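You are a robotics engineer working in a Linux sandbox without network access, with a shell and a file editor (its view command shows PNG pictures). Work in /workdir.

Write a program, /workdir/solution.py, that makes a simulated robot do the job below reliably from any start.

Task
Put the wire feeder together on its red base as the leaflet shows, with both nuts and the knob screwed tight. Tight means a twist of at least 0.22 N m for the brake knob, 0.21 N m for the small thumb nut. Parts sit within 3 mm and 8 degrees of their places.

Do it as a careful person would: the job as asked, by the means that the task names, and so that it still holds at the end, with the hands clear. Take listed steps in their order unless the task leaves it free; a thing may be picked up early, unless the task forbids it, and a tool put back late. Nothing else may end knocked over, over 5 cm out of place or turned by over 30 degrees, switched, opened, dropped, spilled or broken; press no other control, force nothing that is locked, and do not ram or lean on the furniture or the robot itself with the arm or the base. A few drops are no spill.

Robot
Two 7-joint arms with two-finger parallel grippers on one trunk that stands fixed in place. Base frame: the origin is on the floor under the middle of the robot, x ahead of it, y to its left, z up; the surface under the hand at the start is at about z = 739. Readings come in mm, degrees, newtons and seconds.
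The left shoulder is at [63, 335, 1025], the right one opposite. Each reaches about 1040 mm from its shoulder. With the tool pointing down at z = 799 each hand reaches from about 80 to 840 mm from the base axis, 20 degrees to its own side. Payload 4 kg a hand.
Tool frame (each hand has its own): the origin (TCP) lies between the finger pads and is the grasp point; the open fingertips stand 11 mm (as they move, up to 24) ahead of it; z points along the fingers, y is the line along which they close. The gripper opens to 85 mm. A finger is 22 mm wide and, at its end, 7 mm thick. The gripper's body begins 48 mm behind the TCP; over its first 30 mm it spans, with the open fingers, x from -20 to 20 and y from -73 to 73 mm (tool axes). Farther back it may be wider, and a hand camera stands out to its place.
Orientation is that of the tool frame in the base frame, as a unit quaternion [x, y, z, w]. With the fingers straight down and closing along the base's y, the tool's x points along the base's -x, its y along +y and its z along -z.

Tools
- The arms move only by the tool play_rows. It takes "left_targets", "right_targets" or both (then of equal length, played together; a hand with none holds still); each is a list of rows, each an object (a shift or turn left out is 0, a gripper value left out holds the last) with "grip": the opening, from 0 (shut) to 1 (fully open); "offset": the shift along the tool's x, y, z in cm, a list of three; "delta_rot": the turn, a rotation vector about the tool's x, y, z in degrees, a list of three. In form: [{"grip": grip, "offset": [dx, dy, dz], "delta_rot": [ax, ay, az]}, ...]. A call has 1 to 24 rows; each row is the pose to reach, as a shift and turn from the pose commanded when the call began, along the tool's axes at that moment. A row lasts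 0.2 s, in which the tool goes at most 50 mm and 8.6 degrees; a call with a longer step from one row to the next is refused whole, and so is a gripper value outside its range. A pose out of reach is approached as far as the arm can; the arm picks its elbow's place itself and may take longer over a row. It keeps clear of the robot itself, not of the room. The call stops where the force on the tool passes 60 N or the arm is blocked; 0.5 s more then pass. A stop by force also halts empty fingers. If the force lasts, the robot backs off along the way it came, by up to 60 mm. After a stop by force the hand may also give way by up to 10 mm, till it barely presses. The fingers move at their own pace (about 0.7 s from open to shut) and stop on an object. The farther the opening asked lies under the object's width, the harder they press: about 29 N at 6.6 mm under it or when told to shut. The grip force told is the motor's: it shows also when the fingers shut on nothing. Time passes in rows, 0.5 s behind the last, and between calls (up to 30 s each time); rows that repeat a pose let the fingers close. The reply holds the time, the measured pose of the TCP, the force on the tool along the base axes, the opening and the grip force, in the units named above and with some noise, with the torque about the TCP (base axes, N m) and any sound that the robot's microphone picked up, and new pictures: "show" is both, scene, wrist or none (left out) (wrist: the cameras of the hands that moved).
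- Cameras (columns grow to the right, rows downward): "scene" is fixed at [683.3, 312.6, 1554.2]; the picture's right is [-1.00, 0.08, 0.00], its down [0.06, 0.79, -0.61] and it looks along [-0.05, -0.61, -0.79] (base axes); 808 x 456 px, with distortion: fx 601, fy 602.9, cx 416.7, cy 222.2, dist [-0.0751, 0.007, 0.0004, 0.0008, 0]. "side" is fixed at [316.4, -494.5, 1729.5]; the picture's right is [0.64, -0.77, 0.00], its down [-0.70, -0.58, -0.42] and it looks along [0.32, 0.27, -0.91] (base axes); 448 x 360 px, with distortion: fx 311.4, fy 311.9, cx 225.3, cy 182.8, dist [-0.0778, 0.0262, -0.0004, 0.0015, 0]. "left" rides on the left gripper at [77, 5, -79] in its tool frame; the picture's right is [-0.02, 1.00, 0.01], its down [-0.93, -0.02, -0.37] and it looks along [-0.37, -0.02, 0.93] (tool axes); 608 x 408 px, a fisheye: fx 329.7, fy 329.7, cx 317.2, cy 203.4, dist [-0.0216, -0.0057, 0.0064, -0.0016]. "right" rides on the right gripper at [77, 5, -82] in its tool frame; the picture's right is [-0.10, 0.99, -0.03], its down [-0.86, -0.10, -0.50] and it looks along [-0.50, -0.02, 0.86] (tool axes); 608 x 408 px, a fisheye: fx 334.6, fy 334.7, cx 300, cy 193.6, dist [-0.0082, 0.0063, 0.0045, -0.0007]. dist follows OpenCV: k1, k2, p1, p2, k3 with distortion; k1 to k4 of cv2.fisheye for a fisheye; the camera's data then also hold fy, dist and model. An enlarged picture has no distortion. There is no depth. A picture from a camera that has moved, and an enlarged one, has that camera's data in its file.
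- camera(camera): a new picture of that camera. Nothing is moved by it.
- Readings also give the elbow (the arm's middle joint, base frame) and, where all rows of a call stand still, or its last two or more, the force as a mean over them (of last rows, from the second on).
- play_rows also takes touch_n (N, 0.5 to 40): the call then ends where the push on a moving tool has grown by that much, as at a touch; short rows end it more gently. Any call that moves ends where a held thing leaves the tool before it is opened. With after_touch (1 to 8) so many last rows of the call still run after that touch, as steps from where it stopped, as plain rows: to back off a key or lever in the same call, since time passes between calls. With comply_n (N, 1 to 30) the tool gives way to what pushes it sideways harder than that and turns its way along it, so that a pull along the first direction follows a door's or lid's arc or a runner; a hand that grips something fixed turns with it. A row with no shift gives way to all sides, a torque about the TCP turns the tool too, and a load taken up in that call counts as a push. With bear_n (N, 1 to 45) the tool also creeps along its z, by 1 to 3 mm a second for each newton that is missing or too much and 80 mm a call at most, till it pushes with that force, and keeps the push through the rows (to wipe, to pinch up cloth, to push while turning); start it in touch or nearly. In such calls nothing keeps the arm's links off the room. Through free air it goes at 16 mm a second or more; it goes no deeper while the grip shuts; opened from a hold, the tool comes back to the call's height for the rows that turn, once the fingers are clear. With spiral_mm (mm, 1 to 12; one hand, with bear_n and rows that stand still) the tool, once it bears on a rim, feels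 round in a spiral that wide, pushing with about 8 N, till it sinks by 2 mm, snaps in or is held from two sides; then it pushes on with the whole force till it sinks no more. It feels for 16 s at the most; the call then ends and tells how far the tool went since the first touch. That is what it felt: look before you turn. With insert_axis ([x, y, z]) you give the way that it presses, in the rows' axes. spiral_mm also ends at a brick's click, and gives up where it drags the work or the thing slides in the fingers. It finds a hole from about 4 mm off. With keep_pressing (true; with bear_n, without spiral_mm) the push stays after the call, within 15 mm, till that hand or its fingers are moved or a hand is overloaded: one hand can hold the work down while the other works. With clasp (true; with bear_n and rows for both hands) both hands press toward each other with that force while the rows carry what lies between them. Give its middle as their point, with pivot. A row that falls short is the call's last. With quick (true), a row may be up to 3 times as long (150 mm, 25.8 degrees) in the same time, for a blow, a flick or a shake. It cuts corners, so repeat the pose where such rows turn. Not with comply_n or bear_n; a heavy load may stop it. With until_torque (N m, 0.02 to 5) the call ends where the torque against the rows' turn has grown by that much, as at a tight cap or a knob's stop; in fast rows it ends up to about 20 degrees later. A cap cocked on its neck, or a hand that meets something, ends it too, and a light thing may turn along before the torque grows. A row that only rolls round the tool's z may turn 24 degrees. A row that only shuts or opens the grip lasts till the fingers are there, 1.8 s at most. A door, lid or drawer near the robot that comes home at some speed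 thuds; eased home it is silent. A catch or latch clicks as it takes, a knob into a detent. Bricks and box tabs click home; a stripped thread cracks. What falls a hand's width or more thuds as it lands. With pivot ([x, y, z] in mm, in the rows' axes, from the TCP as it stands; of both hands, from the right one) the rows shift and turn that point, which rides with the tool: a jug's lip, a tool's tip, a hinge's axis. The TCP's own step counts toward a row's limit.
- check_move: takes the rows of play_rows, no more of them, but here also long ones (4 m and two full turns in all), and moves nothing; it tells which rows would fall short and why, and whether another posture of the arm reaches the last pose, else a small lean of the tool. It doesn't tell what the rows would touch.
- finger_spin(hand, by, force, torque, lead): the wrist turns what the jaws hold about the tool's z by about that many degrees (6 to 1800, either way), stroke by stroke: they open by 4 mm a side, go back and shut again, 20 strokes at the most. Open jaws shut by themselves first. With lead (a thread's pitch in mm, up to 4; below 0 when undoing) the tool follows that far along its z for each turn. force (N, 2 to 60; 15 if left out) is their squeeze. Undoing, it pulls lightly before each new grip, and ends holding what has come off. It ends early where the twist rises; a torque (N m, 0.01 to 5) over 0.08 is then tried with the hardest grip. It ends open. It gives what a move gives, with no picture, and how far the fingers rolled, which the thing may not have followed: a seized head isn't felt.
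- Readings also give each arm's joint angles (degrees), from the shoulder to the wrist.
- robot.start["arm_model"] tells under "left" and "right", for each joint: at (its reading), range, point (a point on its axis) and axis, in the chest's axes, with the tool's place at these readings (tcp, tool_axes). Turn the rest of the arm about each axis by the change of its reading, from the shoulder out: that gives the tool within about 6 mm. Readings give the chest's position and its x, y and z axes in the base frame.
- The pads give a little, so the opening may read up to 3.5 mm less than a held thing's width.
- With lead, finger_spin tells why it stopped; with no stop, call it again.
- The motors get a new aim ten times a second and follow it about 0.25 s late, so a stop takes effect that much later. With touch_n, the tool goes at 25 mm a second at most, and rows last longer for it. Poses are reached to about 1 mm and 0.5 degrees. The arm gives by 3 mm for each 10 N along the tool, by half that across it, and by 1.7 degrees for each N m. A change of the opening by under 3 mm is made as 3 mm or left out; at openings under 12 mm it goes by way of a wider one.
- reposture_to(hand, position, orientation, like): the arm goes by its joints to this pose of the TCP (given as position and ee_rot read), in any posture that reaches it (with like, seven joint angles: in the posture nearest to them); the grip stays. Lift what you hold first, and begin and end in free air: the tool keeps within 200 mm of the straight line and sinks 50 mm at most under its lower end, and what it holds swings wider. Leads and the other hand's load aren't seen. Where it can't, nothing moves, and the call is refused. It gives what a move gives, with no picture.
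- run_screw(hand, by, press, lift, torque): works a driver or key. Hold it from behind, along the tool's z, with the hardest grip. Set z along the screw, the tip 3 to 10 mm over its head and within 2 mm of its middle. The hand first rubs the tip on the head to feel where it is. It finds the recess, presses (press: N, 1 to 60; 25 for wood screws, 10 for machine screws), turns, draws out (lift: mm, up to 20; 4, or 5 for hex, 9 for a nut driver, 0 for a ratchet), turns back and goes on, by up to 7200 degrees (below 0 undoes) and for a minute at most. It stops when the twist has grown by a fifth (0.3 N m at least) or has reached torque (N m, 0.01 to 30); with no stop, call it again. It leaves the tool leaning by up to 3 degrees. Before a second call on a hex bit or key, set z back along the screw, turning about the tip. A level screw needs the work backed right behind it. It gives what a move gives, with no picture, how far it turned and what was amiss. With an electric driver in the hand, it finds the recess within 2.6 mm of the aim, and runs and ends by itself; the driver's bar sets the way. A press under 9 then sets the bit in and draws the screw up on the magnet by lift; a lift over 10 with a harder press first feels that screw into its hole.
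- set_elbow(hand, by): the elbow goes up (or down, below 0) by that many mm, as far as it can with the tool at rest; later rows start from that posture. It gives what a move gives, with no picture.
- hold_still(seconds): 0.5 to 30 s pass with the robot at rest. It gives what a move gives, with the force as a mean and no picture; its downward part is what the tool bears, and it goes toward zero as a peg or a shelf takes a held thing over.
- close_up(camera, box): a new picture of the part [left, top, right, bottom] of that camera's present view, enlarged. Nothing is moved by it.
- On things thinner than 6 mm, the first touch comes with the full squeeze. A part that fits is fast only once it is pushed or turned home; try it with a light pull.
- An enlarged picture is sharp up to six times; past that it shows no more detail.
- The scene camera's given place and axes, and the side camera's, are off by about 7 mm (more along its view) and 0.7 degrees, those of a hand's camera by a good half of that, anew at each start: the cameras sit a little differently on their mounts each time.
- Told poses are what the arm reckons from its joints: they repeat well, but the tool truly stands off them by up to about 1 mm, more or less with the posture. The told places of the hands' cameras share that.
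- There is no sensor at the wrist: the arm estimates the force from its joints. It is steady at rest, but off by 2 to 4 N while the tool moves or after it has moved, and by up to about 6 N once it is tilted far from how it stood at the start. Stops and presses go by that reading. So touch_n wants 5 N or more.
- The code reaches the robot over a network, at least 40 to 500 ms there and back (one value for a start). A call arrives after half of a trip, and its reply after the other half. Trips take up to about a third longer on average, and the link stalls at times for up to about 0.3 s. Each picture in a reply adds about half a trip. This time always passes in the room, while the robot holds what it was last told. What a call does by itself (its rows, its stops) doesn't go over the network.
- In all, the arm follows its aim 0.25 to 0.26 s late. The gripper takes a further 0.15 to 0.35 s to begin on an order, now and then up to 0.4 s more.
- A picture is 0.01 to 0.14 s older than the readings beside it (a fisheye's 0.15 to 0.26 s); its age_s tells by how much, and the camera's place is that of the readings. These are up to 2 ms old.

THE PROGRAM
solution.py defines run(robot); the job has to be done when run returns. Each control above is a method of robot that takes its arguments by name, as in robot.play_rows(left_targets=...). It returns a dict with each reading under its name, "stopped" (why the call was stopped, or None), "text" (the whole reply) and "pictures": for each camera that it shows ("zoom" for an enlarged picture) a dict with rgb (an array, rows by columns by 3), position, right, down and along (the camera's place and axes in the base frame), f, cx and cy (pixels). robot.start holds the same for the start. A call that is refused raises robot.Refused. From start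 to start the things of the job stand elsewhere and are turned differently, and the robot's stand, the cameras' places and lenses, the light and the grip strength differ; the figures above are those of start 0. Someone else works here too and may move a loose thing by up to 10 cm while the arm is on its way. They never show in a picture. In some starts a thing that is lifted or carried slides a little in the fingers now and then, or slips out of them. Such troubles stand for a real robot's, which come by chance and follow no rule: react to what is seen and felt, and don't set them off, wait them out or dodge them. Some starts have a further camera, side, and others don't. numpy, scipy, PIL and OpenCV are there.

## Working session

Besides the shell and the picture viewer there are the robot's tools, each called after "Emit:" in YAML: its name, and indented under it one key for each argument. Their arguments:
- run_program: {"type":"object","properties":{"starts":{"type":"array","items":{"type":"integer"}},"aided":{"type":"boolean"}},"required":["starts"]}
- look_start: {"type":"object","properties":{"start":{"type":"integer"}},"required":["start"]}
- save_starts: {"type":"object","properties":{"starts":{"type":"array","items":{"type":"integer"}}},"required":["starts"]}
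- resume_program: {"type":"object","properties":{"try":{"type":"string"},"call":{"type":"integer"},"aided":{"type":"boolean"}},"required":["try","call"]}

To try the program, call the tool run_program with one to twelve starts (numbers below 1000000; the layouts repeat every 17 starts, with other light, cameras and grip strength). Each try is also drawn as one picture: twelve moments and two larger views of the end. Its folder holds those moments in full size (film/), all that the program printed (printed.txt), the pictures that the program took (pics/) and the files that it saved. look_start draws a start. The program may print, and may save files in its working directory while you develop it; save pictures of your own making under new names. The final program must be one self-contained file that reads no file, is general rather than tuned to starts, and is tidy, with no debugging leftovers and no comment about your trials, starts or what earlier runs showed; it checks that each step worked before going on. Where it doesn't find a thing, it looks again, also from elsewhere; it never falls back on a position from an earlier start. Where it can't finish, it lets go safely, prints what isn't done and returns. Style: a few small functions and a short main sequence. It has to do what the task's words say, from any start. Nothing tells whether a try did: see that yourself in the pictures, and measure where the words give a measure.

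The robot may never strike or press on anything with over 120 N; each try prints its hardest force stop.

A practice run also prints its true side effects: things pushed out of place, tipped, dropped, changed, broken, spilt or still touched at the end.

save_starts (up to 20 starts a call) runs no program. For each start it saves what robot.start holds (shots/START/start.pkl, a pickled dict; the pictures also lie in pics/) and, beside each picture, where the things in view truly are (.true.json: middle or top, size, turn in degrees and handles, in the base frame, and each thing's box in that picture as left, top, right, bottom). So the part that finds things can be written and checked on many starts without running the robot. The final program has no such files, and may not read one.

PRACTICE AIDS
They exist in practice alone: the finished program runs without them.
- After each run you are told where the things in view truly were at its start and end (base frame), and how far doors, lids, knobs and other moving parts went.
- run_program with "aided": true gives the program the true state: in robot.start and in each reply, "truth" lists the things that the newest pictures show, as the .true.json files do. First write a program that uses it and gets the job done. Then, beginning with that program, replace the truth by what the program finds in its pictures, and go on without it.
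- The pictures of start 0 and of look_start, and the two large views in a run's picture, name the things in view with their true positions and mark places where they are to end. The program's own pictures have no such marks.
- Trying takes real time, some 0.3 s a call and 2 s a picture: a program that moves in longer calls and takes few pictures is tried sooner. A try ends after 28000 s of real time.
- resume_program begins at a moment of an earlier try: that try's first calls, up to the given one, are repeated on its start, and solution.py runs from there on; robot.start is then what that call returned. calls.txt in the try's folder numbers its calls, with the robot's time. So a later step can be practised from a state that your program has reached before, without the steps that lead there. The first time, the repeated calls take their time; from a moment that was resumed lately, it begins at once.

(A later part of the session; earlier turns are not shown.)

```bash
cd /workdir && dev/build.sh dev/dbg.py && python -c "import solution" && cat src/10_geometry.py src/20_kit.py src/40_hand.py
```

```text
"""Assembles the wire feeder on its red base, in the order of the leaflet.

Lengths are in mm and angles in degrees; a pose is a 4 x 4 matrix in the robot's base frame.
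The kit is described at its nominal size; the pose of a thing also holds the kit's measured scale.
"""
import contextlib
import functools
import itertools
import math
from dataclasses import dataclass

import cv2
import numpy as np
from numpy.linalg import inv, norm
from scipy import ndimage
from scipy.optimize import least_squares
from scipy.spatial import cKDTree
from scipy.spatial.transform import Rotation


class Setback(Exception):
    """A step did not work out; it may be tried again after a new look."""


def best_first(scored):
    return sorted(scored, key=lambda item: -item[0])


# ---------------------------------------------------------------- geometry

def pose(shift=(0, 0, 0), turn=(0, 0, 0), scale=1.0):
    T = np.eye(4)
    T[:3, :3] = scale * cv2.Rodrigues(np.radians(np.array(turn, float)))[0]
    T[:3, 3] = shift
    return T


def moved(T, points):
    return np.asarray(points, float) @ T[:3, :3].T + T[:3, 3]


def nudged(T, shift=(0, 0, 0), turn=(0, 0, 0), scale=1.0):
    """T shifted, and turned about its own origin, along the base axes."""
    return pose(T[:3, 3] + shift, turn, scale) @ pose(-T[:3, 3]) @ T


def lifted(T, by):
    return nudged(T, (0, 0, by))


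def apart(A, B):
    return norm(A[:3, 3] - B[:3, 3])


def way_between(A, B):
    """The shift and the turn from A to B, along the axes of A."""
    way = inv(A) @ B
    return way[:3, 3], Rotation.from_matrix(way[:3, :3]).as_rotvec(degrees=True)


def bearing(v):
    return math.degrees(math.atan2(v[1], v[0]))


def wrapped(angle):
    return (angle + 180) % 360 - 180


def unit(v):
    return v / norm(v, axis=-1, keepdims=True)


def roll_bend_roll(T):
    """The turns about z, y and z that make up the turn of T; the first is under a right angle."""
    roll = (bearing(T[:, 2]) + 90) % 180 - 90
    T = pose(turn=(0, 0, -roll)) @ T
    return roll, bearing((T[2, 2], T[0, 2])), bearing((T[1, 1], T[1, 0]))


def tool_pose(position, heading, tilt=0.0):
    """Fingers down, the camera on the side of `heading`, the fingers then swung that way by `tilt`."""
    return pose(position, (0, 0, heading)) @ pose(turn=(180, 0, 0)) @ pose(turn=(0, tilt, 0))


def lathe(*rings, at=(0, 0)):
    """Points of upright circles, each given as (radius, height)."""
    a = np.linspace(0, 2 * np.pi, 48, endpoint=False)
    return np.concatenate([np.c_[at[0] + r * np.cos(a), at[1] + r * np.sin(a), 0 * a + z] for r, z in rings])


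def block(x, y, z):
    return np.array(list(itertools.product(x, y, z)), float)


def filled(corners, step):
    """Points all over the faces of a block, which may taper."""
    grid = block(*(np.linspace(0, 1, math.ceil(side / step) + 1) for side in np.ptp(corners, axis=0)))
    grid = grid[(grid % 1 == 0).any(1)]
    return (1 - abs(grid[:, None] - block((0, 1), (0, 1), (0, 1)))).prod(2) @ corners


# ---------------------------------------------------------------- the kit

TABLE_GUESS = 739.0
PLATE_TOP = 10.0
GREEN_BAND = 12.0
PLATE = block((-137.2, 137.2), (-44.65, 44.65), (2.8, 9.8))
PINS = [(-2.7 + 20 * i, -11.5 if i % 2 else 11.5) for i in range(5)]
POSTS = [(-14.7, -22.0), (89.3, -22.0)]
SOCKETS = [(-46.7, 0.0), (121.3, 0.0)]
SPINDLE = [(-94.65, 0.0)]
SOCKET_WALLS = [block((x - 9.3, x + 9.3), (-12.3, 12.3), (9.8, 19.8)) for x, _ in SOCKETS]
TIPS = [lathe((radius, z), at=at) for places, radius, z in
        ((POSTS, 6.05, 33.35), (PINS, 2.1, 32.35), (POSTS, 2, 53.4), (SPINDLE, 3, 72.6)) for at in places]
BASE_OUTLINES = [(PLATE, 1)] + [(solid, -1) for solid in SOCKET_WALLS] + [(solid, 0) for solid in TIPS]
BASE_POINTS = np.concatenate(
    [filled(solid, 4) for solid in [PLATE] + SOCKET_WALLS]
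    + [lathe(*((radius, z) for z in range(top, 10, -3)), at=at)[::6]
       for places, radius, top in ((PINS, 3, 32), (POSTS, 6, 33), (POSTS, 3, 53), (SPINDLE, 5, 72)) for at in places])


@dataclass(eq=False)
class Kind:
    """One step of the leaflet. A part's frame lies at its middle, with z up as it is to sit."""
    name: str
    size: tuple
    bevel: float
    bore: float          # the radius of its holes
    colour: tuple        # warmth, greenness and brightness against the table
    places: list         # where it goes on the base
    seat: float          # the height of its underside there
    mouth: float         # the height at which its pin or socket begins
    toe: float           # how far over its underside the fingertips take it
    holes: tuple = ((0, 0),)
    collar: float = 0.0  # the height of a narrow collar under it
    ride: float = 2.5    # how far over its seat it may stop when lowered
    turns: int = 0       # how often it is then turned round
    pitch: float = 0.0
    twist: float = 0.0   # what makes it tight, in N m

    def __post_init__(self):
        self.half = x, y, z = np.array(self.size) / 2
        self.round = x == y
        under = self.collar - z
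        collar = [lathe((1.68 * self.bore, 0.2 - z)), lathe((x - self.bevel, under))] if self.collar else []
        if self.round:
            body = [lathe((x - self.bevel, under), (x, under + self.bevel), (x, z - self.bevel), (x - self.bevel, z))]
            self.points = lathe(*((x, level) for level in np.linspace(-z, z, 6)), (0.6 * x, z))
            self.normals = np.r_[lathe((1, 0)), [(0, 0, 1), (0, 0, -1)]]
        else:
            corners = block((-x, x), (-y, y), (-z, z))
            body = [corners - self.bevel * np.sign(corners) * cut for cut in 1 - np.eye(3)]
            self.points, self.normals = filled(corners, 3), np.r_[np.eye(3), -np.eye(3)]
        rims = [lathe((self.bore, level), at=at) for at in self.holes for level in (z - 0.9, 0.9 - z)]
        self.outlines = [(solid, 0) for solid in [np.concatenate(body)] + rims + collar]
        sides = [] if x > 3 * z else [(0, 90, 0)] if self.round else [(0, 90, 0), (90, 0, 0)]
        self.faces = [pose(turn=turn) for turn in [(0, 0, 0)] + sides + [(180, 0, 0)] * bool(collar)]


@dataclass(eq=False)
class Part:
    kind: Kind
    T: np.ndarray

    @property
    def way_up(self):
        """1 when upright, 0 on its side, -1 upside down."""
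        return round(self.T[2, 2])

    @property
    def upright(self):
        return unit(self.T[:3, 2])[2] > 0.9999

    @property
    def points(self):
        return moved(self.T, self.kind.points)

    @property
    def normals(self):
        return unit(self.kind.normals @ self.T[:3, :3].T)

    @property
    def bottom(self):
        return self.points[:, 2].min()

    @property
    def top(self):
        return self.points[:, 2].max()

    @property
    def period(self):
        """The turn about the upright after which it looks the same; 0 if it does so after any."""
        if self.way_up:
            return 0 if self.kind.round else 360 if self.kind.holes else 180
        return 360 if self.kind.collar else 180

    def encloses(self, points, margin):
        return (abs(moved(inv(self.T), points)) < self.kind.half + margin).all(-1)


LEAFLET = [
    Kind("brass bush", (14, 14, 10), 0.35, 3.4, (0.8, 0.2, -0.15), PINS, seat=10, mouth=32.4, toe=2),
    Kind("roller", (22, 22, 12), 0.8, 3.4, (-1.0, 0, 0.15), PINS, seat=20, mouth=32.4, toe=4.5),
    Kind("wire guide", (12, 18, 34), 0.6, 0, (0, 0, 0.4), SOCKETS, seat=10, mouth=20, toe=17, holes=()),
    Kind("cover", (131, 55, 8), 0, 3.7, (0.9, 0.12, -0.1), [(37.3, -4)], seat=33, mouth=53.4, toe=1.5, holes=((-52, -18), (52, -18))),
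    Kind("thumb nut", (26, 26, 14), 1.0, 3.35, (0, 0, 0), POSTS, seat=41, mouth=53.4, toe=5, collar=4, ride=8.7, turns=8, pitch=1.0, twist=0.21),
    Kind("cork ring", (44, 44, 9), 0.7, 5.5, (0.7, 0.12, 0.05), SPINDLE, seat=10, mouth=72.6, toe=2),
    Kind("spool", (52, 52, 30), 0, 5.5, (0, 0, 0.4), SPINDLE, seat=19, mouth=72.6, toe=2),
    Kind("pressure ring", (36, 36, 9), 0.7, 5.5, (0, 0, 0.1), SPINDLE, seat=49, mouth=72.6, toe=2, ride=6, turns=1),
    Kind("brake knob", (34, 34, 14), 1.0, 4.35, (0, 0, -0.85), SPINDLE, seat=58, mouth=72.6, toe=5, collar=4, ride=11, turns=9, pitch=1.25, twist=0.22),
]


# ---------------------------------------------------------------- the arms

UPPER_ARM, FOREARM, WRIST_TO_TCP = 420.8, 314.4, 309.5
FULLY_OPEN = 85.0
ELBOW_ROOM = 150.0


def fingertip(width):
    """How far ahead of the TCP the fingertips are at this opening."""
    return math.sqrt(57.5 ** 2 - (min(width, FULLY_OPEN) / 2 - 5.5) ** 2) - 33.1


def finger_blocks(width):
    w, tip = width / 2, fingertip(width)
    link = block((-14, 14), (w, w + 31), (-68 - w / 2, tip - 38))
    link[2::4, 1] = 66
    one = [block((-11, 11), (w, w + 7), (tip - 38, tip)), block((-8, 8), (w + 7, w + 13), (tip - 38, tip - 6)),
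           link, block((-14, 14), (40, 66), (-90, -68 - w / 2)), block((-20, 20), (0, 40), (-90, -48))]
    return one + [solid * (1, -1, 1) for solid in one]


@functools.cache
def hand_points(width):
    """Points all over the fingers, the gripper's body, its cameras and the wrist."""
    boxes = [block((-54, -32), (-20, 20), (-119, -81)), block((38, 100), (-19, 19), (-120, -78)), block((38, 76), (-47, 47), (-168, -133))]
    body = lathe(*((38 if z > -200 else 43 if z > -250 else 52, z) for z in range(-340, -89, 10)))[::2]
    return np.concatenate([body] + [filled(solid, np.interp(solid[:, 2].mean(), (-70, 0), (10, 3.5))) for solid in finger_blocks(width) + boxes])


class Hand:
    def __init__(self, robot, side):
        self.robot, self.side, self.sign = robot, side, 1 if side == "left" else -1
        self.shoulder = np.array([60.0, 330.0 * self.sign, robot.start["chest position"][2]])
        self.senses, self.wall = np.array([-self.sign, 1] + [self.sign, 1] * 2 + [self.sign]), np.array([0, 0, math.inf])
        self.note(robot.start)
        self.aim = self.T
        place = (330, 520, 1100) if side == "left" else (380, -230, 1100)
        self.rest = tool_pose(place, self.outward(place))
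        self.lens = robot.start["pictures"][side]
        self.mount = inv(self.T) @ camera_pose(self.lens)
        self.correction, self.doubt, self.tint = np.eye(4), 7.0, np.ones(3)

    def note(self, reply):
        self.T = pose(reply[self.side + "_position"])
        self.T[:3, :3] = Rotation.from_quat(reply[self.side + "_ee_rot"]).as_matrix()
        self.width, self.joints = reply[self.side + "_width"], np.array(reply[self.side + "_joint angles"])
        self.stopped = reply["stopped"]

    def posture(self, T):
        """The joint angles for a tool pose, with the elbow up or leaning in from the wall; None if it is out of reach."""
        arm = moved(T, (0, 0, -WRIST_TO_TCP)) - self.shoulder
        span = norm(arm)
        if not 360 < span < 726:
            return None
        spread = math.acos((UPPER_ARM ** 2 + span ** 2 - FOREARM ** 2) / (2 * UPPER_ARM * span))
        elbow = math.degrees(math.acos((span ** 2 - UPPER_ARM ** 2 - FOREARM ** 2) / (2 * UPPER_ARM * FOREARM)))
        upper = pose(self.shoulder, (0, 0, bearing(arm))) @ pose(turn=(0, math.degrees(math.acos(arm[2] / span) - spread), 0))
        lack = ELBOW_ROOM - self.wall @ (*moved(upper, (0, 0, UPPER_ARM))[:2], 1)
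        if lack > 0:
            lean = math.asin(min(lack / (UPPER_ARM * math.sin(spread)), 0.9))
            upper = nudged(upper, turn=self.sign * math.degrees(lean) * arm / span)
        wrist = roll_bend_roll(inv(upper @ pose(turn=(0, elbow, 0))) @ T @ pose(turn=(0, 0, 180)))
        joints = np.array([*roll_bend_roll(upper), elbow, *wrist])
        return joints * self.senses if (abs(joints) <= (90, 120, 90, 140, 90, 110, 150)).all() else None

    def tool_at(self, joints):
        a, b, c, d, e, f, g = joints * self.senses
        T = pose(self.shoulder)
        for roll, bend, length in ((a, b, UPPER_ARM), (c, d, FOREARM), (e, f, WRIST_TO_TCP)):
            T = T @ pose(turn=(0, 0, roll)) @ pose(turn=(0, bend, 0)) @ pose((0, 0, length))
        return T @ pose(turn=(0, 0, g + 180))

    def outward(self, point):
        return bearing(np.asarray(point)[:2] - self.shoulder[:2])

    def drawn_back(self, T, z, reach, straighten):
        """The pose raised to at least z, brought within `reach` of the shoulder and rid of a share of its tilt."""
        arm, tilt = T[:2, 3] - self.shoulder[:2], np.degrees(np.cross(T[:3, 2], (0, 0, 1)))
        return nudged(T, (*(unit(arm) * min(0, reach - norm(arm))), max(0, z - T[2, 3])), -straighten * tilt)

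    def sweep(self, start, end):
        """The tool's poses between two postures."""
        count = math.ceil((abs(end - start) * (1, 1, 1, 1, 0.5, 0.5, 0.15)).max() / 1.5)
        return map(self.tool_at, np.linspace(start, end, count + 1)[1:])

    def route(self, joints, goal, is_free, splits=3):
        """Poses through which the arm can swing from this posture to the goal; None if it finds none."""
        start, end = self.tool_at(joints), self.posture(goal)
        if end is None or not is_free(goal):
            return None
        if all(T[2, 3] > min(start[2, 3], goal[2, 3]) - 25 and is_free(T) for T in self.sweep(joints, end)):
            return [goal]
        straight, swung = start @ pose(*np.divide(way_between(start, goal), 2)), self.tool_at((joints + end) / 2)
        for middle in (straight, lifted(swung, straight[2, 3] - swung[2, 3])) if splits else ():
            first = self.route(joints, middle, is_free, splits - 1)
            if second := first and self.route(self.posture(middle), goal, is_free, splits - 1):
                return first + second
        return None

    def swing_to(self, T, splits=2):
        """A long move, made by the joints so that the elbow stays up and off the walls."""
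        joints = self.posture(T)
        if joints is None or splits < 0:
            raise Setback("the arm finds no way")
        try:
            self.note(self.robot.reposture_to(hand=self.side, position=T[:3, 3].tolist(), like=joints.tolist(),
                                              orientation=Rotation.from_matrix(T[:3, :3]).as_quat().tolist()))
        except self.robot.Refused:
            self.swing_to(self.tool_at((self.joints + joints) / 2), splits - 1)
            self.swing_to(T, splits - 1)
        self.aim = self.T if self.stopped else T
        if self.stopped:
            raise Setback(f"the arm was stopped: {self.stopped}")

    def park(self):
        self.swing_to(self.rest)

    def play(self, rows, **options):
        self.note(self.robot.play_rows(**{self.side + "_targets": rows}, **options))
        step = pose(10 * np.array(rows[-1].get("offset", (0, 0, 0))), rows[-1].get("delta_rot", (0, 0, 0)))
        self.aim = self.T if self.stopped else self.aim @ step

    def glide_to(self, T, step=25.0, rest=0, **options):
        """A straight move by `step` mm a row, with `rest` rows of standstill at its end."""
        shift, turn = way_between(self.aim, T)
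        count = max(math.ceil(max(norm(shift) / step, norm(turn) / 6)), 1)
        shares = np.minimum(np.arange(1, count + rest + 1) / count, 1)
        self.play([{"offset": (shift * s / 10).round(2).tolist(), "delta_rot": (turn * s).round(1).tolist()}
                   for s in shares[:24]], **options)
        if len(shares) > 24 and not self.stopped:
            self.glide_to(T, step, rest, **options)

    def level_to(self, z, **options):
        self.glide_to(lifted(self.aim, z - self.aim[2, 3]), **options)

    def feel_for_hole(self):
        """Feels round in a spiral, pressing lightly; True if the tool sank."""
        before = self.T[2, 3]
        self.play([{}] * 10, bear_n=8, spiral_mm=2)
        self.aim = nudged(self.aim, (self.T - self.aim)[:3, 3])
        return self.T[2, 3] < before - 1.5

    def keep_elbow_in(self):
        """Raises the elbow again once it has sagged toward the wall, as it does when the tool is rolled to and fro."""
        if self.joints[2] < -20:
            self.note(self.robot.set_elbow(hand=self.side, by=150))

    def grip(self, width):
        """Opens or shuts the fingers; a part that turns between them may end the first call early."""
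        for _ in range(2):
            self.play([{"grip": min(float(width) / FULLY_OPEN, 1.0)}])
            if not self.stopped:
                break

    def look(self, points, margin):
        """An enlarged picture of these points and a margin round them, taken once the arm is at rest."""
        self.note(self.robot.hold_still(seconds=0.5))
        p = moved(inv(self.T @ self.mount @ self.correction), np.atleast_2d(points))
        size, f = np.array(self.lens["rgb"].shape[1::-1]), self.lens["f"]
        uv = (self.lens["cx"], self.lens["cy"]) + f * unit(p[:, :2]) * np.arccos(unit(p)[:, 2:])
        middle = np.clip((uv.min(0) + uv.max(0)) / 2, 20, size - 20)
        half = np.min([np.ptp(uv, axis=0) / 2 + f * math.atan2(margin, norm(p.mean(0))), middle, size - middle], 0)
        box = np.r_[middle - half, middle + half].astype(int).tolist()
        return View(self, self.robot.close_up(camera=self.side, box=box)["pictures"]["zoom"])

    def viewpoint(self, target, distance, heading, tilt):
        """The tool pose that has the target this far from the camera, in the part of its view free of fingers."""
        T = tool_pose(target, heading, tilt)
        return T @ pose(-self.mount[:3, 3] - distance * unit(np.array([-0.22, 0, 1])))
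```

Emit:
run_program:
  starts: [61,47,48,37,75]

```text
start 61: the program ran to its end; ended at 2123 s after 950 calls; force stops 0; side effects: none; picture: runs/040_start61/film.png
truly, at the start (base frame, mm): feeder base middle [599.0, -156.0, 774.0], turned 0.0 degrees; cork brake ring middle [577.0, -390.0, 740.0], turned 39.0 degrees; feed spool middle [759.0, 174.0, 751.0], turned -4.0 degrees; wide pressure ring middle [813.0, -311.0, 740.0], turned -177.0 degrees; brass bush middle [811.0, -152.0, 740.0], turned -136.0 degrees; grooved roller middle [752.0, -39.0, 741.0], turned 39.0 degrees; brass bush middle [684.0, -297.0, 740.0], turned -105.0 degrees; grooved roller middle [576.0, 122.0, 741.0], turned -174.0 degrees; brass bush middle [441.0, -306.0, 740.0], turned 85.0 degrees; grooved roller middle [599.0, -47.0, 741.0], turned -169.0 degrees; brass bush middle [409.0, 57.0, 740.0], turned -131.0 degrees; grooved roller middle [504.0, -350.0, 741.0], turned 162.0 degrees; brass bush middle [558.0, 21.0, 740.0], turned 46.0 degrees; grooved roller middle [639.0, -247.0, 741.0], turned 127.0 degrees; wire guide middle [612.0, 69.0, 753.0], turned 178.0 degrees; wire guide middle [706.0, 136.0, 753.0], turned 1.0 degrees
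truly, at the end (base frame, mm): feeder base middle [599.0, -156.0, 774.0], turned 0.0 degrees; cork brake ring middle [498.0, -156.0, 750.0], turned 63.0 degrees; feed spool middle [498.0, -156.0, 771.0], turned -26.0 degrees; wide pressure ring middle [498.0, -156.0, 792.0], turned -110.0 degrees; grooved roller middle [682.0, -143.0, 763.0], turned 82.0 degrees; brass bush middle [661.0, -168.0, 751.0], turned -107.0 degrees; grooved roller middle [660.0, -168.0, 763.0], turned 103.0 degrees; brass bush middle [596.0, -143.0, 751.0], turned 38.0 degrees; grooved roller middle [639.0, -143.0, 763.0], turned 178.0 degrees; brass bush middle [617.0, -168.0, 751.0], turned -177.0 degrees; grooved roller middle [596.0, -143.0, 763.0], turned -103.0 degrees; brass bush middle [639.0, -143.0, 751.0], turned 25.0 degrees; grooved roller middle [618.0, -168.0, 763.0], turned 86.0 degrees; wire guide middle [549.0, -156.0, 764.0], turned -180.0 degrees; wire guide middle [729.0, -156.0, 764.0], turned 0.0 degrees; roller cover middle [638.0, -161.0, 774.0], turned 0.0 degrees
Setback: the spool is caught on something.
Setback: the pressure ring is not in the fingers.
The feeder is put together and tight.
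fitted 19 calls 950 time 2123.1 elbow 121

start 47: the program ran to its end; ended at 1765 s after 863 calls; force stops 0; side effects: none; picture: runs/040_start47/film.png
truly, at the start (base frame, mm): feeder base middle [649.0, -310.0, 772.0], turned -90.0 degrees; cork brake ring middle [778.0, -357.0, 738.0], turned -106.0 degrees; feed spool middle [960.0, -97.0, 750.0], turned 124.0 degrees; wide pressure ring middle [854.0, -673.0, 738.0], turned 126.0 degrees; brass bush middle [480.0, -493.0, 739.0], turned -15.0 degrees; grooved roller middle [624.0, -563.0, 740.0], turned -124.0 degrees; brass bush middle [763.0, -123.0, 739.0], turned 63.0 degrees; grooved roller middle [623.0, -498.0, 740.0], turned -109.0 degrees; brass bush middle [731.0, -513.0, 739.0], turned -147.0 degrees; grooved roller middle [851.0, -93.0, 740.0], turned -100.0 degrees; brass bush middle [560.0, -506.0, 739.0], turned 2.0 degrees; grooved roller middle [754.0, -305.0, 740.0], turned -18.0 degrees; brass bush middle [625.0, -680.0, 739.0], turned 108.0 degrees; grooved roller middle [556.0, -471.0, 740.0], turned -101.0 degrees; wire guide middle [726.0, -460.0, 752.0], turned -9.0 degrees; wire guide middle [501.0, -158.0, 752.0], turned -44.0 degrees
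truly, at the end (base frame, mm): feeder base middle [648.0, -310.0, 772.0], turned -91.0 degrees; cork brake ring middle [649.0, -209.0, 749.0], turned -91.0 degrees; feed spool middle [650.0, -208.0, 770.0], turned 152.0 degrees; wide pressure ring middle [649.0, -209.0, 791.0], turned -153.0 degrees; brass bush middle [661.0, -307.0, 750.0], turned 8.0 degrees; grooved roller middle [661.0, -350.0, 761.0], turned -177.0 degrees; brass bush middle [660.0, -392.0, 750.0], turned 51.0 degrees; grooved roller middle [636.0, -328.0, 761.0], turned 10.0 degrees; brass bush middle [636.0, -371.0, 750.0], turned -71.0 degrees; grooved roller middle [660.0, -392.0, 761.0], turned -131.0 degrees; brass bush middle [636.0, -328.0, 750.0], turned 20.0 degrees; grooved roller middle [636.0, -371.0, 761.0], turned 91.0 degrees; brass bush middle [661.0, -350.0, 750.0], turned 151.0 degrees; grooved roller middle [661.0, -307.0, 761.0], turned -88.0 degrees; wire guide middle [647.0, -440.0, 762.0], turned -91.0 degrees; wire guide middle [649.0, -260.0, 762.0], turned -91.0 degrees
Setback: the arm was stopped: stopped (right hand): the held thing left the tool; the commanded pose is now the measured one.
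The feeder is put together and tight.
fitted 19 calls 863 time 1765.0 elbow 170

start 48: the program ran to its end; ended at 1946 s after 934 calls; force stops 0; side effects: none; picture: runs/040_start48/film.png
truly, at the start (base frame, mm): feeder base middle [622.0, -200.0, 774.0], turned -92.0 degrees; cork brake ring middle [792.0, -69.0, 742.0], turned -101.0 degrees; feed spool middle [761.0, 22.0, 752.0], turned 112.0 degrees; wide pressure ring middle [535.0, -269.0, 742.0], turned -52.0 degrees; brass bush middle [585.0, -369.0, 742.0], turned 124.0 degrees; grooved roller middle [867.0, 93.0, 743.0], turned -135.0 degrees; brass bush middle [418.0, -378.0, 742.0], turned -125.0 degrees; grooved roller middle [644.0, -426.0, 743.0], turned 44.0 degrees; brass bush middle [640.0, -469.0, 742.0], turned -134.0 degrees; grooved roller middle [559.0, 86.0, 743.0], turned -121.0 degrees; brass bush middle [456.0, -362.0, 742.0], turned -59.0 degrees; grooved roller middle [505.0, -81.0, 743.0], turned -22.0 degrees; brass bush middle [436.0, 23.0, 742.0], turned 51.0 degrees; grooved roller middle [881.0, -475.0, 743.0], turned 136.0 degrees; wire guide middle [516.0, 12.0, 755.0], turned 112.0 degrees; wire guide middle [737.0, -391.0, 755.0], turned -9.0 degrees
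truly, at the end (base frame, mm): feeder base middle [622.0, -200.0, 774.0], turned -92.0 degrees; cork brake ring middle [792.0, -69.0, 742.0], turned -101.0 degrees; feed spool middle [761.0, 22.0, 752.0], turned 112.0 degrees; wide pressure ring middle [535.0, -269.0, 742.0], turned -52.0 degrees; brass bush middle [608.0, -259.0, 752.0], turned -126.0 degrees; grooved roller middle [867.0, 93.0, 743.0], turned -135.0 degrees; brass bush middle [634.0, -197.0, 752.0], turned -102.0 degrees; grooved roller middle [609.0, -217.0, 764.0], turned 124.0 degrees; brass bush middle [632.0, -281.0, 752.0], turned -77.0 degrees; grooved roller middle [633.0, -240.0, 764.0], turned 95.0 degrees; brass bush middle [609.0, -217.0, 752.0], turned 4.0 degrees; grooved roller middle [634.0, -197.0, 764.0], turned -39.0 degrees; brass bush middle [633.0, -239.0, 752.0], turned 19.0 degrees; grooved roller middle [891.0, -473.0, 743.0], turned 112.0 degrees; wire guide middle [516.0, 12.0, 755.0], turned 112.0 degrees; wire guide middle [737.0, -391.0, 755.0], turned -9.0 degrees
Setback: the roller is not where it was seen.
Setback: the roller is not where it was seen.
Setback: the hand cannot get at the roller.
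Setback: the roller is not where it was seen.
Setback: the roller is not where it was seen.
Setback: the roller is not where it was seen.
Setback: the roller is not where it was seen.
Setback: the roller is not where it was seen.
Giving up: the roller could not be fitted.
Not done: roller, roller, wire guide, wire guide, cover, thumb nut, thumb nut, cork ring, spool, pressure ring, brake knob
fitted 8 calls 934 time 1946.2 elbow 58

start 37: the program ran to its end; ended at 1759 s after 895 calls; force stops 0; side effects: none; picture: runs/040_start37/film.png
truly, at the start (base frame, mm): feeder base middle [571.0, -40.0, 773.0], turned -8.0 degrees; cork brake ring middle [665.0, -149.0, 739.0], turned -126.0 degrees; feed spool middle [740.0, 312.0, 750.0], turned 97.0 degrees; wide pressure ring middle [764.0, -219.0, 739.0], turned -19.0 degrees; brass bush middle [640.0, 203.0, 739.0], turned -69.0 degrees; grooved roller middle [614.0, 290.0, 740.0], turned 180.0 degrees; brass bush middle [841.0, -201.0, 739.0], turned 140.0 degrees; grooved roller middle [599.0, -249.0, 740.0], turned 142.0 degrees; brass bush middle [724.0, -257.0, 739.0], turned 122.0 degrees; grooved roller middle [535.0, -253.0, 740.0], turned 93.0 degrees; brass bush middle [766.0, 155.0, 739.0], turned -134.0 degrees; grooved roller middle [655.0, -296.0, 740.0], turned 163.0 degrees; brass bush middle [578.0, 166.0, 739.0], turned -142.0 degrees; grooved roller middle [772.0, 87.0, 740.0], turned -156.0 degrees; wire guide middle [510.0, 231.0, 752.0], turned 98.0 degrees; wire guide middle [734.0, 227.0, 752.0], turned -154.0 degrees
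truly, at the end (base frame, mm): feeder base middle [571.0, -40.0, 773.0], turned -8.0 degrees; cork brake ring middle [665.0, -149.0, 739.0], turned -126.0 degrees; feed spool middle [740.0, 312.0, 750.0], turned 97.0 degrees; wide pressure ring middle [764.0, -219.0, 739.0], turned -19.0 degrees; brass bush middle [631.0, -60.0, 750.0], turned -69.0 degrees; grooved roller middle [656.0, -39.0, 762.0], turned 179.0 degrees; brass bush middle [613.0, -32.0, 750.0], turned 152.0 degrees; grooved roller middle [588.0, -55.0, 762.0], turned 114.0 degrees; brass bush middle [570.0, -27.0, 750.0], turned 153.0 degrees; grooved roller middle [570.0, -27.0, 762.0], turned 168.0 degrees; brass bush middle [656.0, -39.0, 750.0], turned -113.0 degrees; grooved roller middle [613.0, -32.0, 762.0], turned 156.0 degrees; brass bush middle [588.0, -54.0, 750.0], turned -161.0 degrees; grooved roller middle [631.0, -60.0, 762.0], turned 153.0 degrees; wire guide middle [522.0, -33.0, 763.0], turned 172.0 degrees; wire guide middle [701.0, -57.0, 763.0], turned 172.0 degrees
Setback: the brass bush is not where it was seen.
Setback: the fingers did not get hold of the cover.
Setback: the hand cannot get at the cover.
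Setback: the hand cannot get at the cover.
Setback: the hand cannot get at the cover.
Setback: the hand cannot get at the cover.
Setback: the hand cannot get at the cover.
Setback: the hand cannot get at the cover.
Setback: the hand cannot get at the cover.
Giving up: the cover could not be fitted.
Not done: cover, thumb nut, thumb nut, cork ring, spool, pressure ring, brake knob
fitted 12 calls 895 time 1759.3 elbow 130

start 75: the program ran to its end; ended at 815 s after 459 calls; force stops 0; side effects: none; picture: runs/040_start75/film.png
truly, at the start (base frame, mm): feeder base middle [665.0, -55.0, 778.0], turned -72.0 degrees; cork brake ring middle [647.0, -253.0, 746.0], turned -174.0 degrees; feed spool middle [569.0, -107.0, 756.0], turned 140.0 degrees; wide pressure ring middle [640.0, 262.0, 746.0], turned -8.0 degrees; brass bush middle [437.0, 45.0, 746.0], turned -177.0 degrees; grooved roller middle [526.0, 212.0, 747.0], turned 59.0 degrees; brass bush middle [484.0, -168.0, 746.0], turned -48.0 degrees; grooved roller middle [518.0, -257.0, 747.0], turned 88.0 degrees; brass bush middle [589.0, -279.0, 746.0], turned 131.0 degrees; grooved roller middle [465.0, -128.0, 747.0], turned -173.0 degrees; brass bush middle [734.0, -207.0, 746.0], turned -73.0 degrees; grooved roller middle [893.0, -354.0, 747.0], turned -17.0 degrees; brass bush middle [764.0, -98.0, 746.0], turned -29.0 degrees; grooved roller middle [738.0, 240.0, 747.0], turned -143.0 degrees; wire guide middle [689.0, 208.0, 758.0], turned -120.0 degrees; wire guide middle [551.0, -10.0, 758.0], turned -121.0 degrees
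truly, at the end (base frame, mm): feeder base middle [665.0, -55.0, 778.0], turned -72.0 degrees; cork brake ring middle [647.0, -253.0, 746.0], turned -174.0 degrees; feed spool middle [569.0, -107.0, 756.0], turned 140.0 degrees; wide pressure ring middle [640.0, 262.0, 746.0], turned -8.0 degrees; brass bush middle [437.0, 45.0, 746.0], turned -177.0 degrees; grooved roller middle [526.0, 212.0, 747.0], turned 59.0 degrees; brass bush middle [484.0, -168.0, 746.0], turned -48.0 degrees; grooved roller middle [518.0, -257.0, 747.0], turned 88.0 degrees; brass bush middle [589.0, -279.0, 746.0], turned 131.0 degrees; grooved roller middle [465.0, -128.0, 747.0], turned -173.0 degrees; brass bush middle [734.0, -207.0, 746.0], turned -73.0 degrees; grooved roller middle [893.0, -354.0, 747.0], turned -17.0 degrees; brass bush middle [764.0, -98.0, 746.0], turned -29.0 degrees; grooved roller middle [738.0, 240.0, 747.0], turned -143.0 degrees; wire guide middle [689.0, 208.0, 758.0], turned -120.0 degrees; wire guide middle [551.0, -10.0, 758.0], turned -121.0 degrees
Setback: the arm finds no way.
Setback: the arm finds no way.
Setback: the arm finds no way.
Setback: the arm finds no way.
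Setback: the arm finds no way.
Setback: the arm finds no way.
Setback: the arm finds no way.
Setback: the arm finds no way.
Giving up: the brass bush could not be fitted.
Not done: brass bush, brass bush, brass bush, brass bush, brass bush, roller, roller, roller, roller, roller, wire guide, wire guide, cover, thumb nut, thumb nut, cork ring, spool, pressure ring, brake knob
fitted 0 calls 459 time 815.4 elbow 0
```

```bash
cd /workdir && python dev/lg.py '040_start75' | head -40 | cut -c1-330; head -20 runs/040_start75/log.txt | cut -c1-500
```

```text
== 040_start75
   c58 z17 SETBACK the arm finds no way [0.83 0.08 0.13 0. 0.38] [0.82 0.77 0.58 0.86 0.9]
   c115 z35 SETBACK the arm finds no way [0.82 0.06 0.12 0. 0.37] [0.82 0.73 0.59 0.82 0.89]
   c172 z53 SETBACK the arm finds no way [0.81 0.07 0.09 0. 0.38] [0.83 0.52 0.63 0.78 0.91]
   c229 z71 SETBACK the arm finds no way [0.83 0.06 0.12 0. 0.38] [0.83 0.58 0.62 0.81 0.91]
   c286 z89 SETBACK the arm finds no way [0.81 0.07 0.12 0. 0.41] [0.82 0.53 0.88 0.89 0.69]
   c343 z107 SETBACK the arm finds no way [0.81 0.08 0.1 0. 0.4] [0.81 0.56 0.89 0.9 0.66]
   c400 z125 SETBACK the arm finds no way [0.82 0.06 0. 0.07 0.31] [0.84 0.56 0.86 0.64 0.79 0.52]
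   c457 z143 SETBACK the arm finds no way [0.82 0.04 0. 0.06 0.31] [0.84 0.56 0.65 0.78 0.86 0.56]
   c457 z143 SETBACK the brass bush could not be fitted [0.82 0.04 0. 0.06 0.31] [0.84 0.56 0.65 0.78 0.86 0.56]
   c459 z143 END cpu 33 fitted 0
c2 z-1 .glide level_to off [0. 0. 0.] rot [0. 0. 0.] F [-0.2, 1.4, -1.5] q3 -42.8
c58 z17 SETBACK the arm finds no way [0.83 0.08 0.13 0. 0.38] [0.82 0.77 0.58 0.86 0.9]
c59 z17 .glide level_to off [0.06 0.08 -0.09] rot [0.04 0.01 -0.01] F [0.7, 2.4, -0.8] q3 1.3
c115 z35 SETBACK the arm finds no way [0.82 0.06 0.12 0. 0.37] [0.82 0.73 0.59 0.82 0.89]
c116 z35 .glide level_to off [-0.06 -0.02 -0.24] rot [-0. 0.03 0.08] F [0.4, 0.9, -2.4] q3 -0.9
c172 z53 SETBACK the arm finds no way [0.81 0.07 0.09 0. 0.38] [0.83 0.52 0.63 0.78 0.91]
c173 z53 .glide level_to off [0.48 -0.39 -0.4] rot [-0.06 0.06 0.01] F [0.7, -1.4, -0.9] q3 0.6
c229 z71 SETBACK the arm finds no way [0.83 0.06 0.12 0. 0.38] [0.83 0.58 0.62 0.81 0.91]
c230 z71 .glide level_to off [-0.4 -0.15 -0.1] rot [0.12 0.26 0.14] F [-1.5, 0.2, -0.3] q3 -0.8
c286 z89 SETBACK the arm finds no way [0.81 0.07 0.12 0. 0.41] [0.82 0.53 0.88 0.89 0.69]
c287 z89 .glide level_to off [-0.04 -0.17 -0.12] rot [0.23 -0.09 0.09] F [1.2, -1.5, -0.1] q3 -0.6
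c343 z107 SETBACK the arm finds no way [0.81 0.08 0.1 0. 0.4] [0.81 0.56 0.89 0.9 0.66]
c344 z107 .glide level_to off [-0.01 0.01 0.24] rot [-0.03 -0.12 -0.02] F [-0.7, -1.7, -0.1] q3 1.4
c400 z125 SETBACK the arm finds no way [0.82 0.06 0. 0.07 0.31] [0.84 0.56 0.86 0.64 0.79 0.52]
c401 z125 .glide level_to off [-0.3 -0.5 -0.2] rot [0.09 0.1 0.02] F [0.2, -1.6, -0.5] q3 -0.2
c457 z143 SETBACK the arm finds no way [0.82 0.04 0. 0.06 0.31] [0.84 0.56 0.65 0.78 0.86 0.56]
c457 z143 SETBACK the brass bush could not be fitted [0.82 0.04 0. 0.06 0.31] [0.84 0.56 0.65 0.78 0.86 0.56]
c458 z143 .glide level_to off [-0.11 -0.12 -0.2] rot [0.23 -0.14 -0.22] F [0.3, -0.5, -2.1] q3 -0.7
c459 z143 END cpu 33 fitted 0
```

```bash
cd /workdir && python dev/lg.py '040_start61' '040_start47' '040_start37' | cut -c1-200 | head -70
```

```text
== 040_start37
  BUSH c77 z21 put_on: over seat 1.64
  BUSH c109 z29 SETBACK the brass bush is not where it was seen [0.21 0.26] [0.27]
  BUSH c183 z47 put_on: over seat 1.1
  BUSH c254 z59 put_on: over seat 1.17
  ROLLER c292 z68 base d [0.51 -1.95] 0.28 sup [0.92 0.95 0.5 0.98 0.9 0.16] True
  ROLLER c385 z86 load d [0. -0.09 -0.54] [0. 0. -0.] sup [0.52 0.86] w 0.1 None
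  GUIDE c410 z90 inspect [537.85 98.66] moved [-1.03 -1.34] up 0 sup [0.71] False
  GUIDE c413 z91 inspect [539.44 100.66] moved [1.58 2.] up 1 sup [0.69] False
  GUIDE c451 z98 inspect [599.83 80.19] moved [0.95 0.19] up 1 sup [0.55] True
  COVER c478 z103 SETBACK the fingers did not get hold of the cover [0.92 0.98 0.82] [0.86 0.14 0.1]
  COVER c523 z117 SETBACK the hand cannot get at the cover [0.86 0.14 0.1] [0.86 0.61 0.55 0.89 0.86 0.99 0.99 0.99 0.99 0.82 0.77 0.94 0.99]
  COVER c568 z131 hunt cover strangers 0.22(783,-106) 0.21(774,-80) 0.21(762,-38) 0.20(753,0)
  COVER c585 z136 search [783. -106.] 5 views: 1.03 [798. -44.] up -2.0 lean 0
  COVER c585 z136 SETBACK the hand cannot get at the cover [0.98 0.12 0.19] [0.98 0.12 0.19]
  COVER c630 z150 hunt cover strangers 0.22(783,-105) 0.21(764,-42) 0.21(752,4) 0.20(786,27)
  COVER c647 z155 search [783. -105.] 5 views: 1.04 [798. -44.] up -1.9 lean 0
  COVER c647 z155 SETBACK the hand cannot get at the cover [1. 0.98 0.95] [0.29 0.41 0.38]
  COVER c692 z169 hunt cover strangers 0.22(783,-105) 0.21(753,0) 0.20(772,-74) 0.20(782,26)
  COVER c709 z174 search [783. -105.] 5 views: 1.02 [798. -44.] up -2.2 lean 1
  COVER c709 z174 SETBACK the hand cannot get at the cover [0.98 0.16 0.18] [0.98 0.98 0.92]
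  COVER c754 z188 hunt cover strangers 0.22(783,-105) 0.21(752,4) 0.20(764,-42) 0.20(782,26)
  COVER c771 z193 search [783. -105.] 5 views: 1.02 [798. -44.] up -2.1 lean 1
  COVER c771 z193 SETBACK the hand cannot get at the cover [0.33 0.26 0.57] [0.99 0.99 0.9]
  COVER c816 z207 hunt cover strangers 0.21(782,-102) 0.21(766,-52) 0.21(752,3) 0.19(784,27)
  COVER c832 z212 search [782. -102.] 5 views: 1.02 [798. -44.] up -1.8 lean 0
  COVER c832 z212 SETBACK the hand cannot get at the cover [0.97 0.97 0.92] [0.97 0.19 0.19]
  COVER c877 z226 hunt cover strangers 0.21(782,-102) 0.21(765,-46) 0.21(772,-75) 0.21(753,-2)
  COVER c893 z231 search [782. -102.] 5 views: 1.02 [798. -44.] up -1.8 lean 0
  COVER c893 z231 SETBACK the hand cannot get at the cover [0.98 0.22 0.19] [0.98 0.99 0.92]
  COVER c893 z231 SETBACK the cover could not be fitted [0.98 0.22 0.19] [0.98 0.99 0.92]
  COVER c895 z231 END cpu 309 fitted 12
== 040_start47
  BUSH c92 z24 stop: reposture_to stopped: the held thing left the tool [627.7 -359.3 840.4] [1.6 4.4 -0.1] w 0.0
  BUSH c92 z24 SETBACK the arm was stopped: stopped: the held thing left the tool [0.39 0.52] [0.34]
  GUIDE c388 z89 stop: row 10: TOUCH [649.1 -259.7 794.3] [2. -1.3 0.5] w 12.8
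  GUIDE c389 z89 stop: row 5: TOUCH [649.2 -259.6 794.5] [1.7 -1.3 0.4] w 12.8
  GUIDE c390 z89 stop: row 10: SANK [648.9 -259.6 784.7] [0.6 -0.9 -0.9] w 12.8
  COVER c432 z99 load d [0. 0.11 -2.57] [-0. 0. -0.] sup [0.93 0.9 0.95] w 0.7 None
  COVER c434 z99 stop: row 24: TOUCH [645.6 -349.3 788.5] [0.5 0.5 1.] w 59.6
  COVER c434 z99 put_on: over seat 2.57
  NUT c531 z104 screwed True calls 9 grip 31.4
  NUT c630 z109 screwed True calls 9 grip 31.1
  RING c653 z114 stop: row 6: TOUCH [649.4 -208.3 812.2] [0.7 -0.5 0.2] w 46.4
  RING c654 z114 stop: row 5: TOUCH [649.4 -208.2 812.2] [0.4 -0.5 0.5] w 46.4
  RING c655 z114 stop: row 10: SANK [648.4 -209.5 766.9] [2.7 1.5 0.4] w 46.4
  RING c662 z116 height 2.55 sup [0.54 0.5] True
  SPOOL c668 z117 SLIDE [-47.6 36.53] tilt 42
  SPOOL c706 z121 stop: row 5: TOUCH [648.9 -209.2 776.2] [0. -3.8 -2.3] w 54.8
  KNOB c855 z132 screwed True calls 9 grip 30.8
  KNOB c863 z134 END cpu 87 fitted 19
== 040_start61
  GUIDE c326 z75 height 0.57 sup [0.49] True
  GUIDE c352 z79 load d [0. -0.53 1.81] [0. 0. 0.] sup [0.66] w -0.1 None
  COVER c368 z82 SLIDE [-46.36 12.42] tilt 0
  COVER c381 z83 take tilt 55 bank 0 open 14.0 q [-3. 59. 8. 112. 11. -46. -10.]
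  NUT c509 z91 screwed True calls 9 grip 26.6
  NUT c624 z97 screwed True calls 9 grip 26.7
  SPOOL c675 z106 stop: row 10: the held thing left the tool [558.6 -10.4 800.9] [-0.3 1. -0.7] w 44.8
  SPOOL c676 z106 stop: row 6: TOUCH [559. -10.2 790.8] [0.1 2.2 1.8] w 0.0
  SPOOL c678 z106 SETBACK the spool is caught on something [0.29 0.09] [0.29 0.45]
  RING c769 z127 stop: row 6: the held thing left the tool [728.9 -279.9 786.6] [-0.2 0.9 -1.7] w 0.0
  RING c769 z127 SETBACK the pressure ring is not in the fingers [0.98 0.76] [0.99 0.76]
  KNOB c942 z149 screwed True calls 9 grip 26.1
  KNOB c950 z151 END cpu 95 fitted 19
```

```bash
cd /workdir && python dev/lg.py '040_start48' | cut -c1-200 | head -50
```

```text
== 040_start48
  ROLLER c205 z51 load d [0. 0.16 1.08] [-0. 0. -0.] sup [0.55 0.92] w -0.2 None
  ROLLER c243 z59 inspect [880. -475.] moved [0. 0.] up 1 sup [0.5] True
  ROLLER c243 z59 SLIDE [-95.18 -12.53] tilt 42
  ROLLER c247 z59 stop: row 23: the arm was blocked (upper arm on something outside) [806.4 -469. 770.5] [2.7 2. 3.2] w 0.0
  ROLLER c247 z59 ELBOW near wall 60 [384.0, -505.0, 1228.0] [-27.5, 61.4, -19.6, 80.0, -46.0, 3.6, 75.5]
  ROLLER c252 z60 SETBACK the roller is not where it was seen [0. 0.02] [0.]
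  ROLLER c303 z75 inspect [884. -475.] moved [0. 0.] up 1 sup [0.5] True
  ROLLER c303 z75 SLIDE [-107.08 -14.1] tilt 42
  ROLLER c307 z75 stop: row 24: the arm was blocked (upper arm on something outside) [805.1 -464. 772.6] [3.4 0.1 4.3] w 0.0
  ROLLER c314 z76 SETBACK the roller is not where it was seen [0. 0.01] [0.]
  ROLLER c359 z90 SETBACK the hand cannot get at the roller [0.] [0.96 0.59 0.81 0.81 0.87 0.98]
  ROLLER c404 z104 hunt roller strangers 0.24(885,-484) 0.14(1299,378) 0.14(1299,-704) 0.11(1098,-810)
  ROLLER c420 z109 search [885. -484.] 5 views: 0.84 [886. -475.] up 1.3 lean 0
  ROLLER c435 z114 search [618. -310.] 5 views: 0.63 [619. -327.] up 3.5 lean 88
  ROLLER c450 z119 search [622. -200.] 5 views: 0.59 [625. -151.] up 3.7 lean 82
  ROLLER c465 z124 search [525. -255.] 5 views: 0.59 [577. -245.] up -2.1 lean 101
  ROLLER c480 z129 search [625. -91.] 5 views: 0.53 [629. -154.] up 0.8 lean 107
  ROLLER c495 z134 search [584. -362.] 5 views: 0.58 [619. -326.] up 10.1 lean 86
  ROLLER c510 z139 search [270. -14.] 5 views: 0.32 [243. -47.] up 3.8 lean 86
  ROLLER c525 z144 search [273. 32.] 5 views: 0.2 [264. 16.] up -3.3 lean 80
  ROLLER c532 z145 SLIDE [-36. 0.] tilt 28
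  ROLLER c540 z146 inspect [849.59 -475.06] moved [0. 0.] up 1 sup [0.5] True
  ROLLER c540 z146 SLIDE [-108. 0.] tilt 42
  ROLLER c544 z146 stop: row 17: the arm was blocked (upper arm on something outside) [802. -446.7 780.3] [6.4 6.3 7.7] w 0.0
  ROLLER c548 z147 inspect [811.43 -445.92] moved [0. 0.] up 1 sup [0.5] True
  ROLLER c548 z147 SLIDE [-77.61 -32.15] tilt 42
  ROLLER c552 z147 stop: row 4: the arm was blocked (upper arm on something outside) [803.7 -423. 782.2] [1.1 -4.1 1.7] w 0.0
  ROLLER c559 z148 SETBACK the roller is not where it was seen [0.42] [0.41]
  ROLLER c601 z161 hunt roller strangers 0.26(886,-483) 0.14(1276,-420) 0.13(243,254) 0.13(1299,-322)
  ROLLER c617 z166 search [886. -483.] 5 views: 0.83 [886. -475.] up 0.7 lean 2
  ROLLER c632 z171 search [804. -430.] 5 views: 0.61 [823. -370.] up 30.6 lean 95
  ROLLER c647 z176 search [619. -310.] 5 views: 0.66 [616. -326.] up 6.4 lean 87
  ROLLER c647 z176 search [1054. -315.] 0 views:
  ROLLER c662 z181 search [622. -200.] 5 views: 0.58 [625. -151.] up 3.9 lean 82
  ROLLER c662 z181 search [1029. -394.] 0 views:
  ROLLER c677 z186 search [625. -91.] 5 views: 0.58 [625. -155.] up 4.0 lean 114
  ROLLER c694 z191 search [838. -188.] 5 views: 0.63 [846. -147.] up 15.1 lean 86
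  ROLLER c700 z192 inspect [886.07 -474.79] moved [0. 0.] up 1 sup [0.5] True
  ROLLER c700 z192 SLIDE [-107.08 -14.1] tilt 42
  ROLLER c704 z192 stop: row 24: the arm was blocked (upper arm on something outside) [805. -465.2 771.5] [2.6 1. 5.3] w 0.0
  ROLLER c709 z193 SETBACK the roller is not where it was seen [0.] [0.01]
  ROLLER c751 z206 hunt roller strangers 0.26(886,-484) 0.14(1299,-324) 0.13(1276,-422) 0.13(243,254)
  ROLLER c767 z211 search [886. -484.] 5 views: 0.87 [886. -475.] up 0.7 lean 1
  ROLLER c771 z212 inspect [885.83 -475.05] moved [0. 0.] up 1 sup [0.5] True
  ROLLER c771 z212 SLIDE [-107.08 -14.1] tilt 42
  ROLLER c775 z212 stop: row 24: the arm was blocked (upper arm on something outside) [806.7 -457.4 768.8] [1.2 -2.5 1.3] w 0.0
  ROLLER c783 z213 SETBACK the roller is not where it was seen [0.12 0.02] [0.18 0.02]
  ROLLER c828 z227 hunt roller strangers 0.24(874,-472) 0.18(1299,-318) 0.16(1299,-182) 0.13(1284,-51)
  ROLLER c844 z232 search [874. -472.] 5 views: 0.93 [887. -473.] up 0.8 lean 2
```

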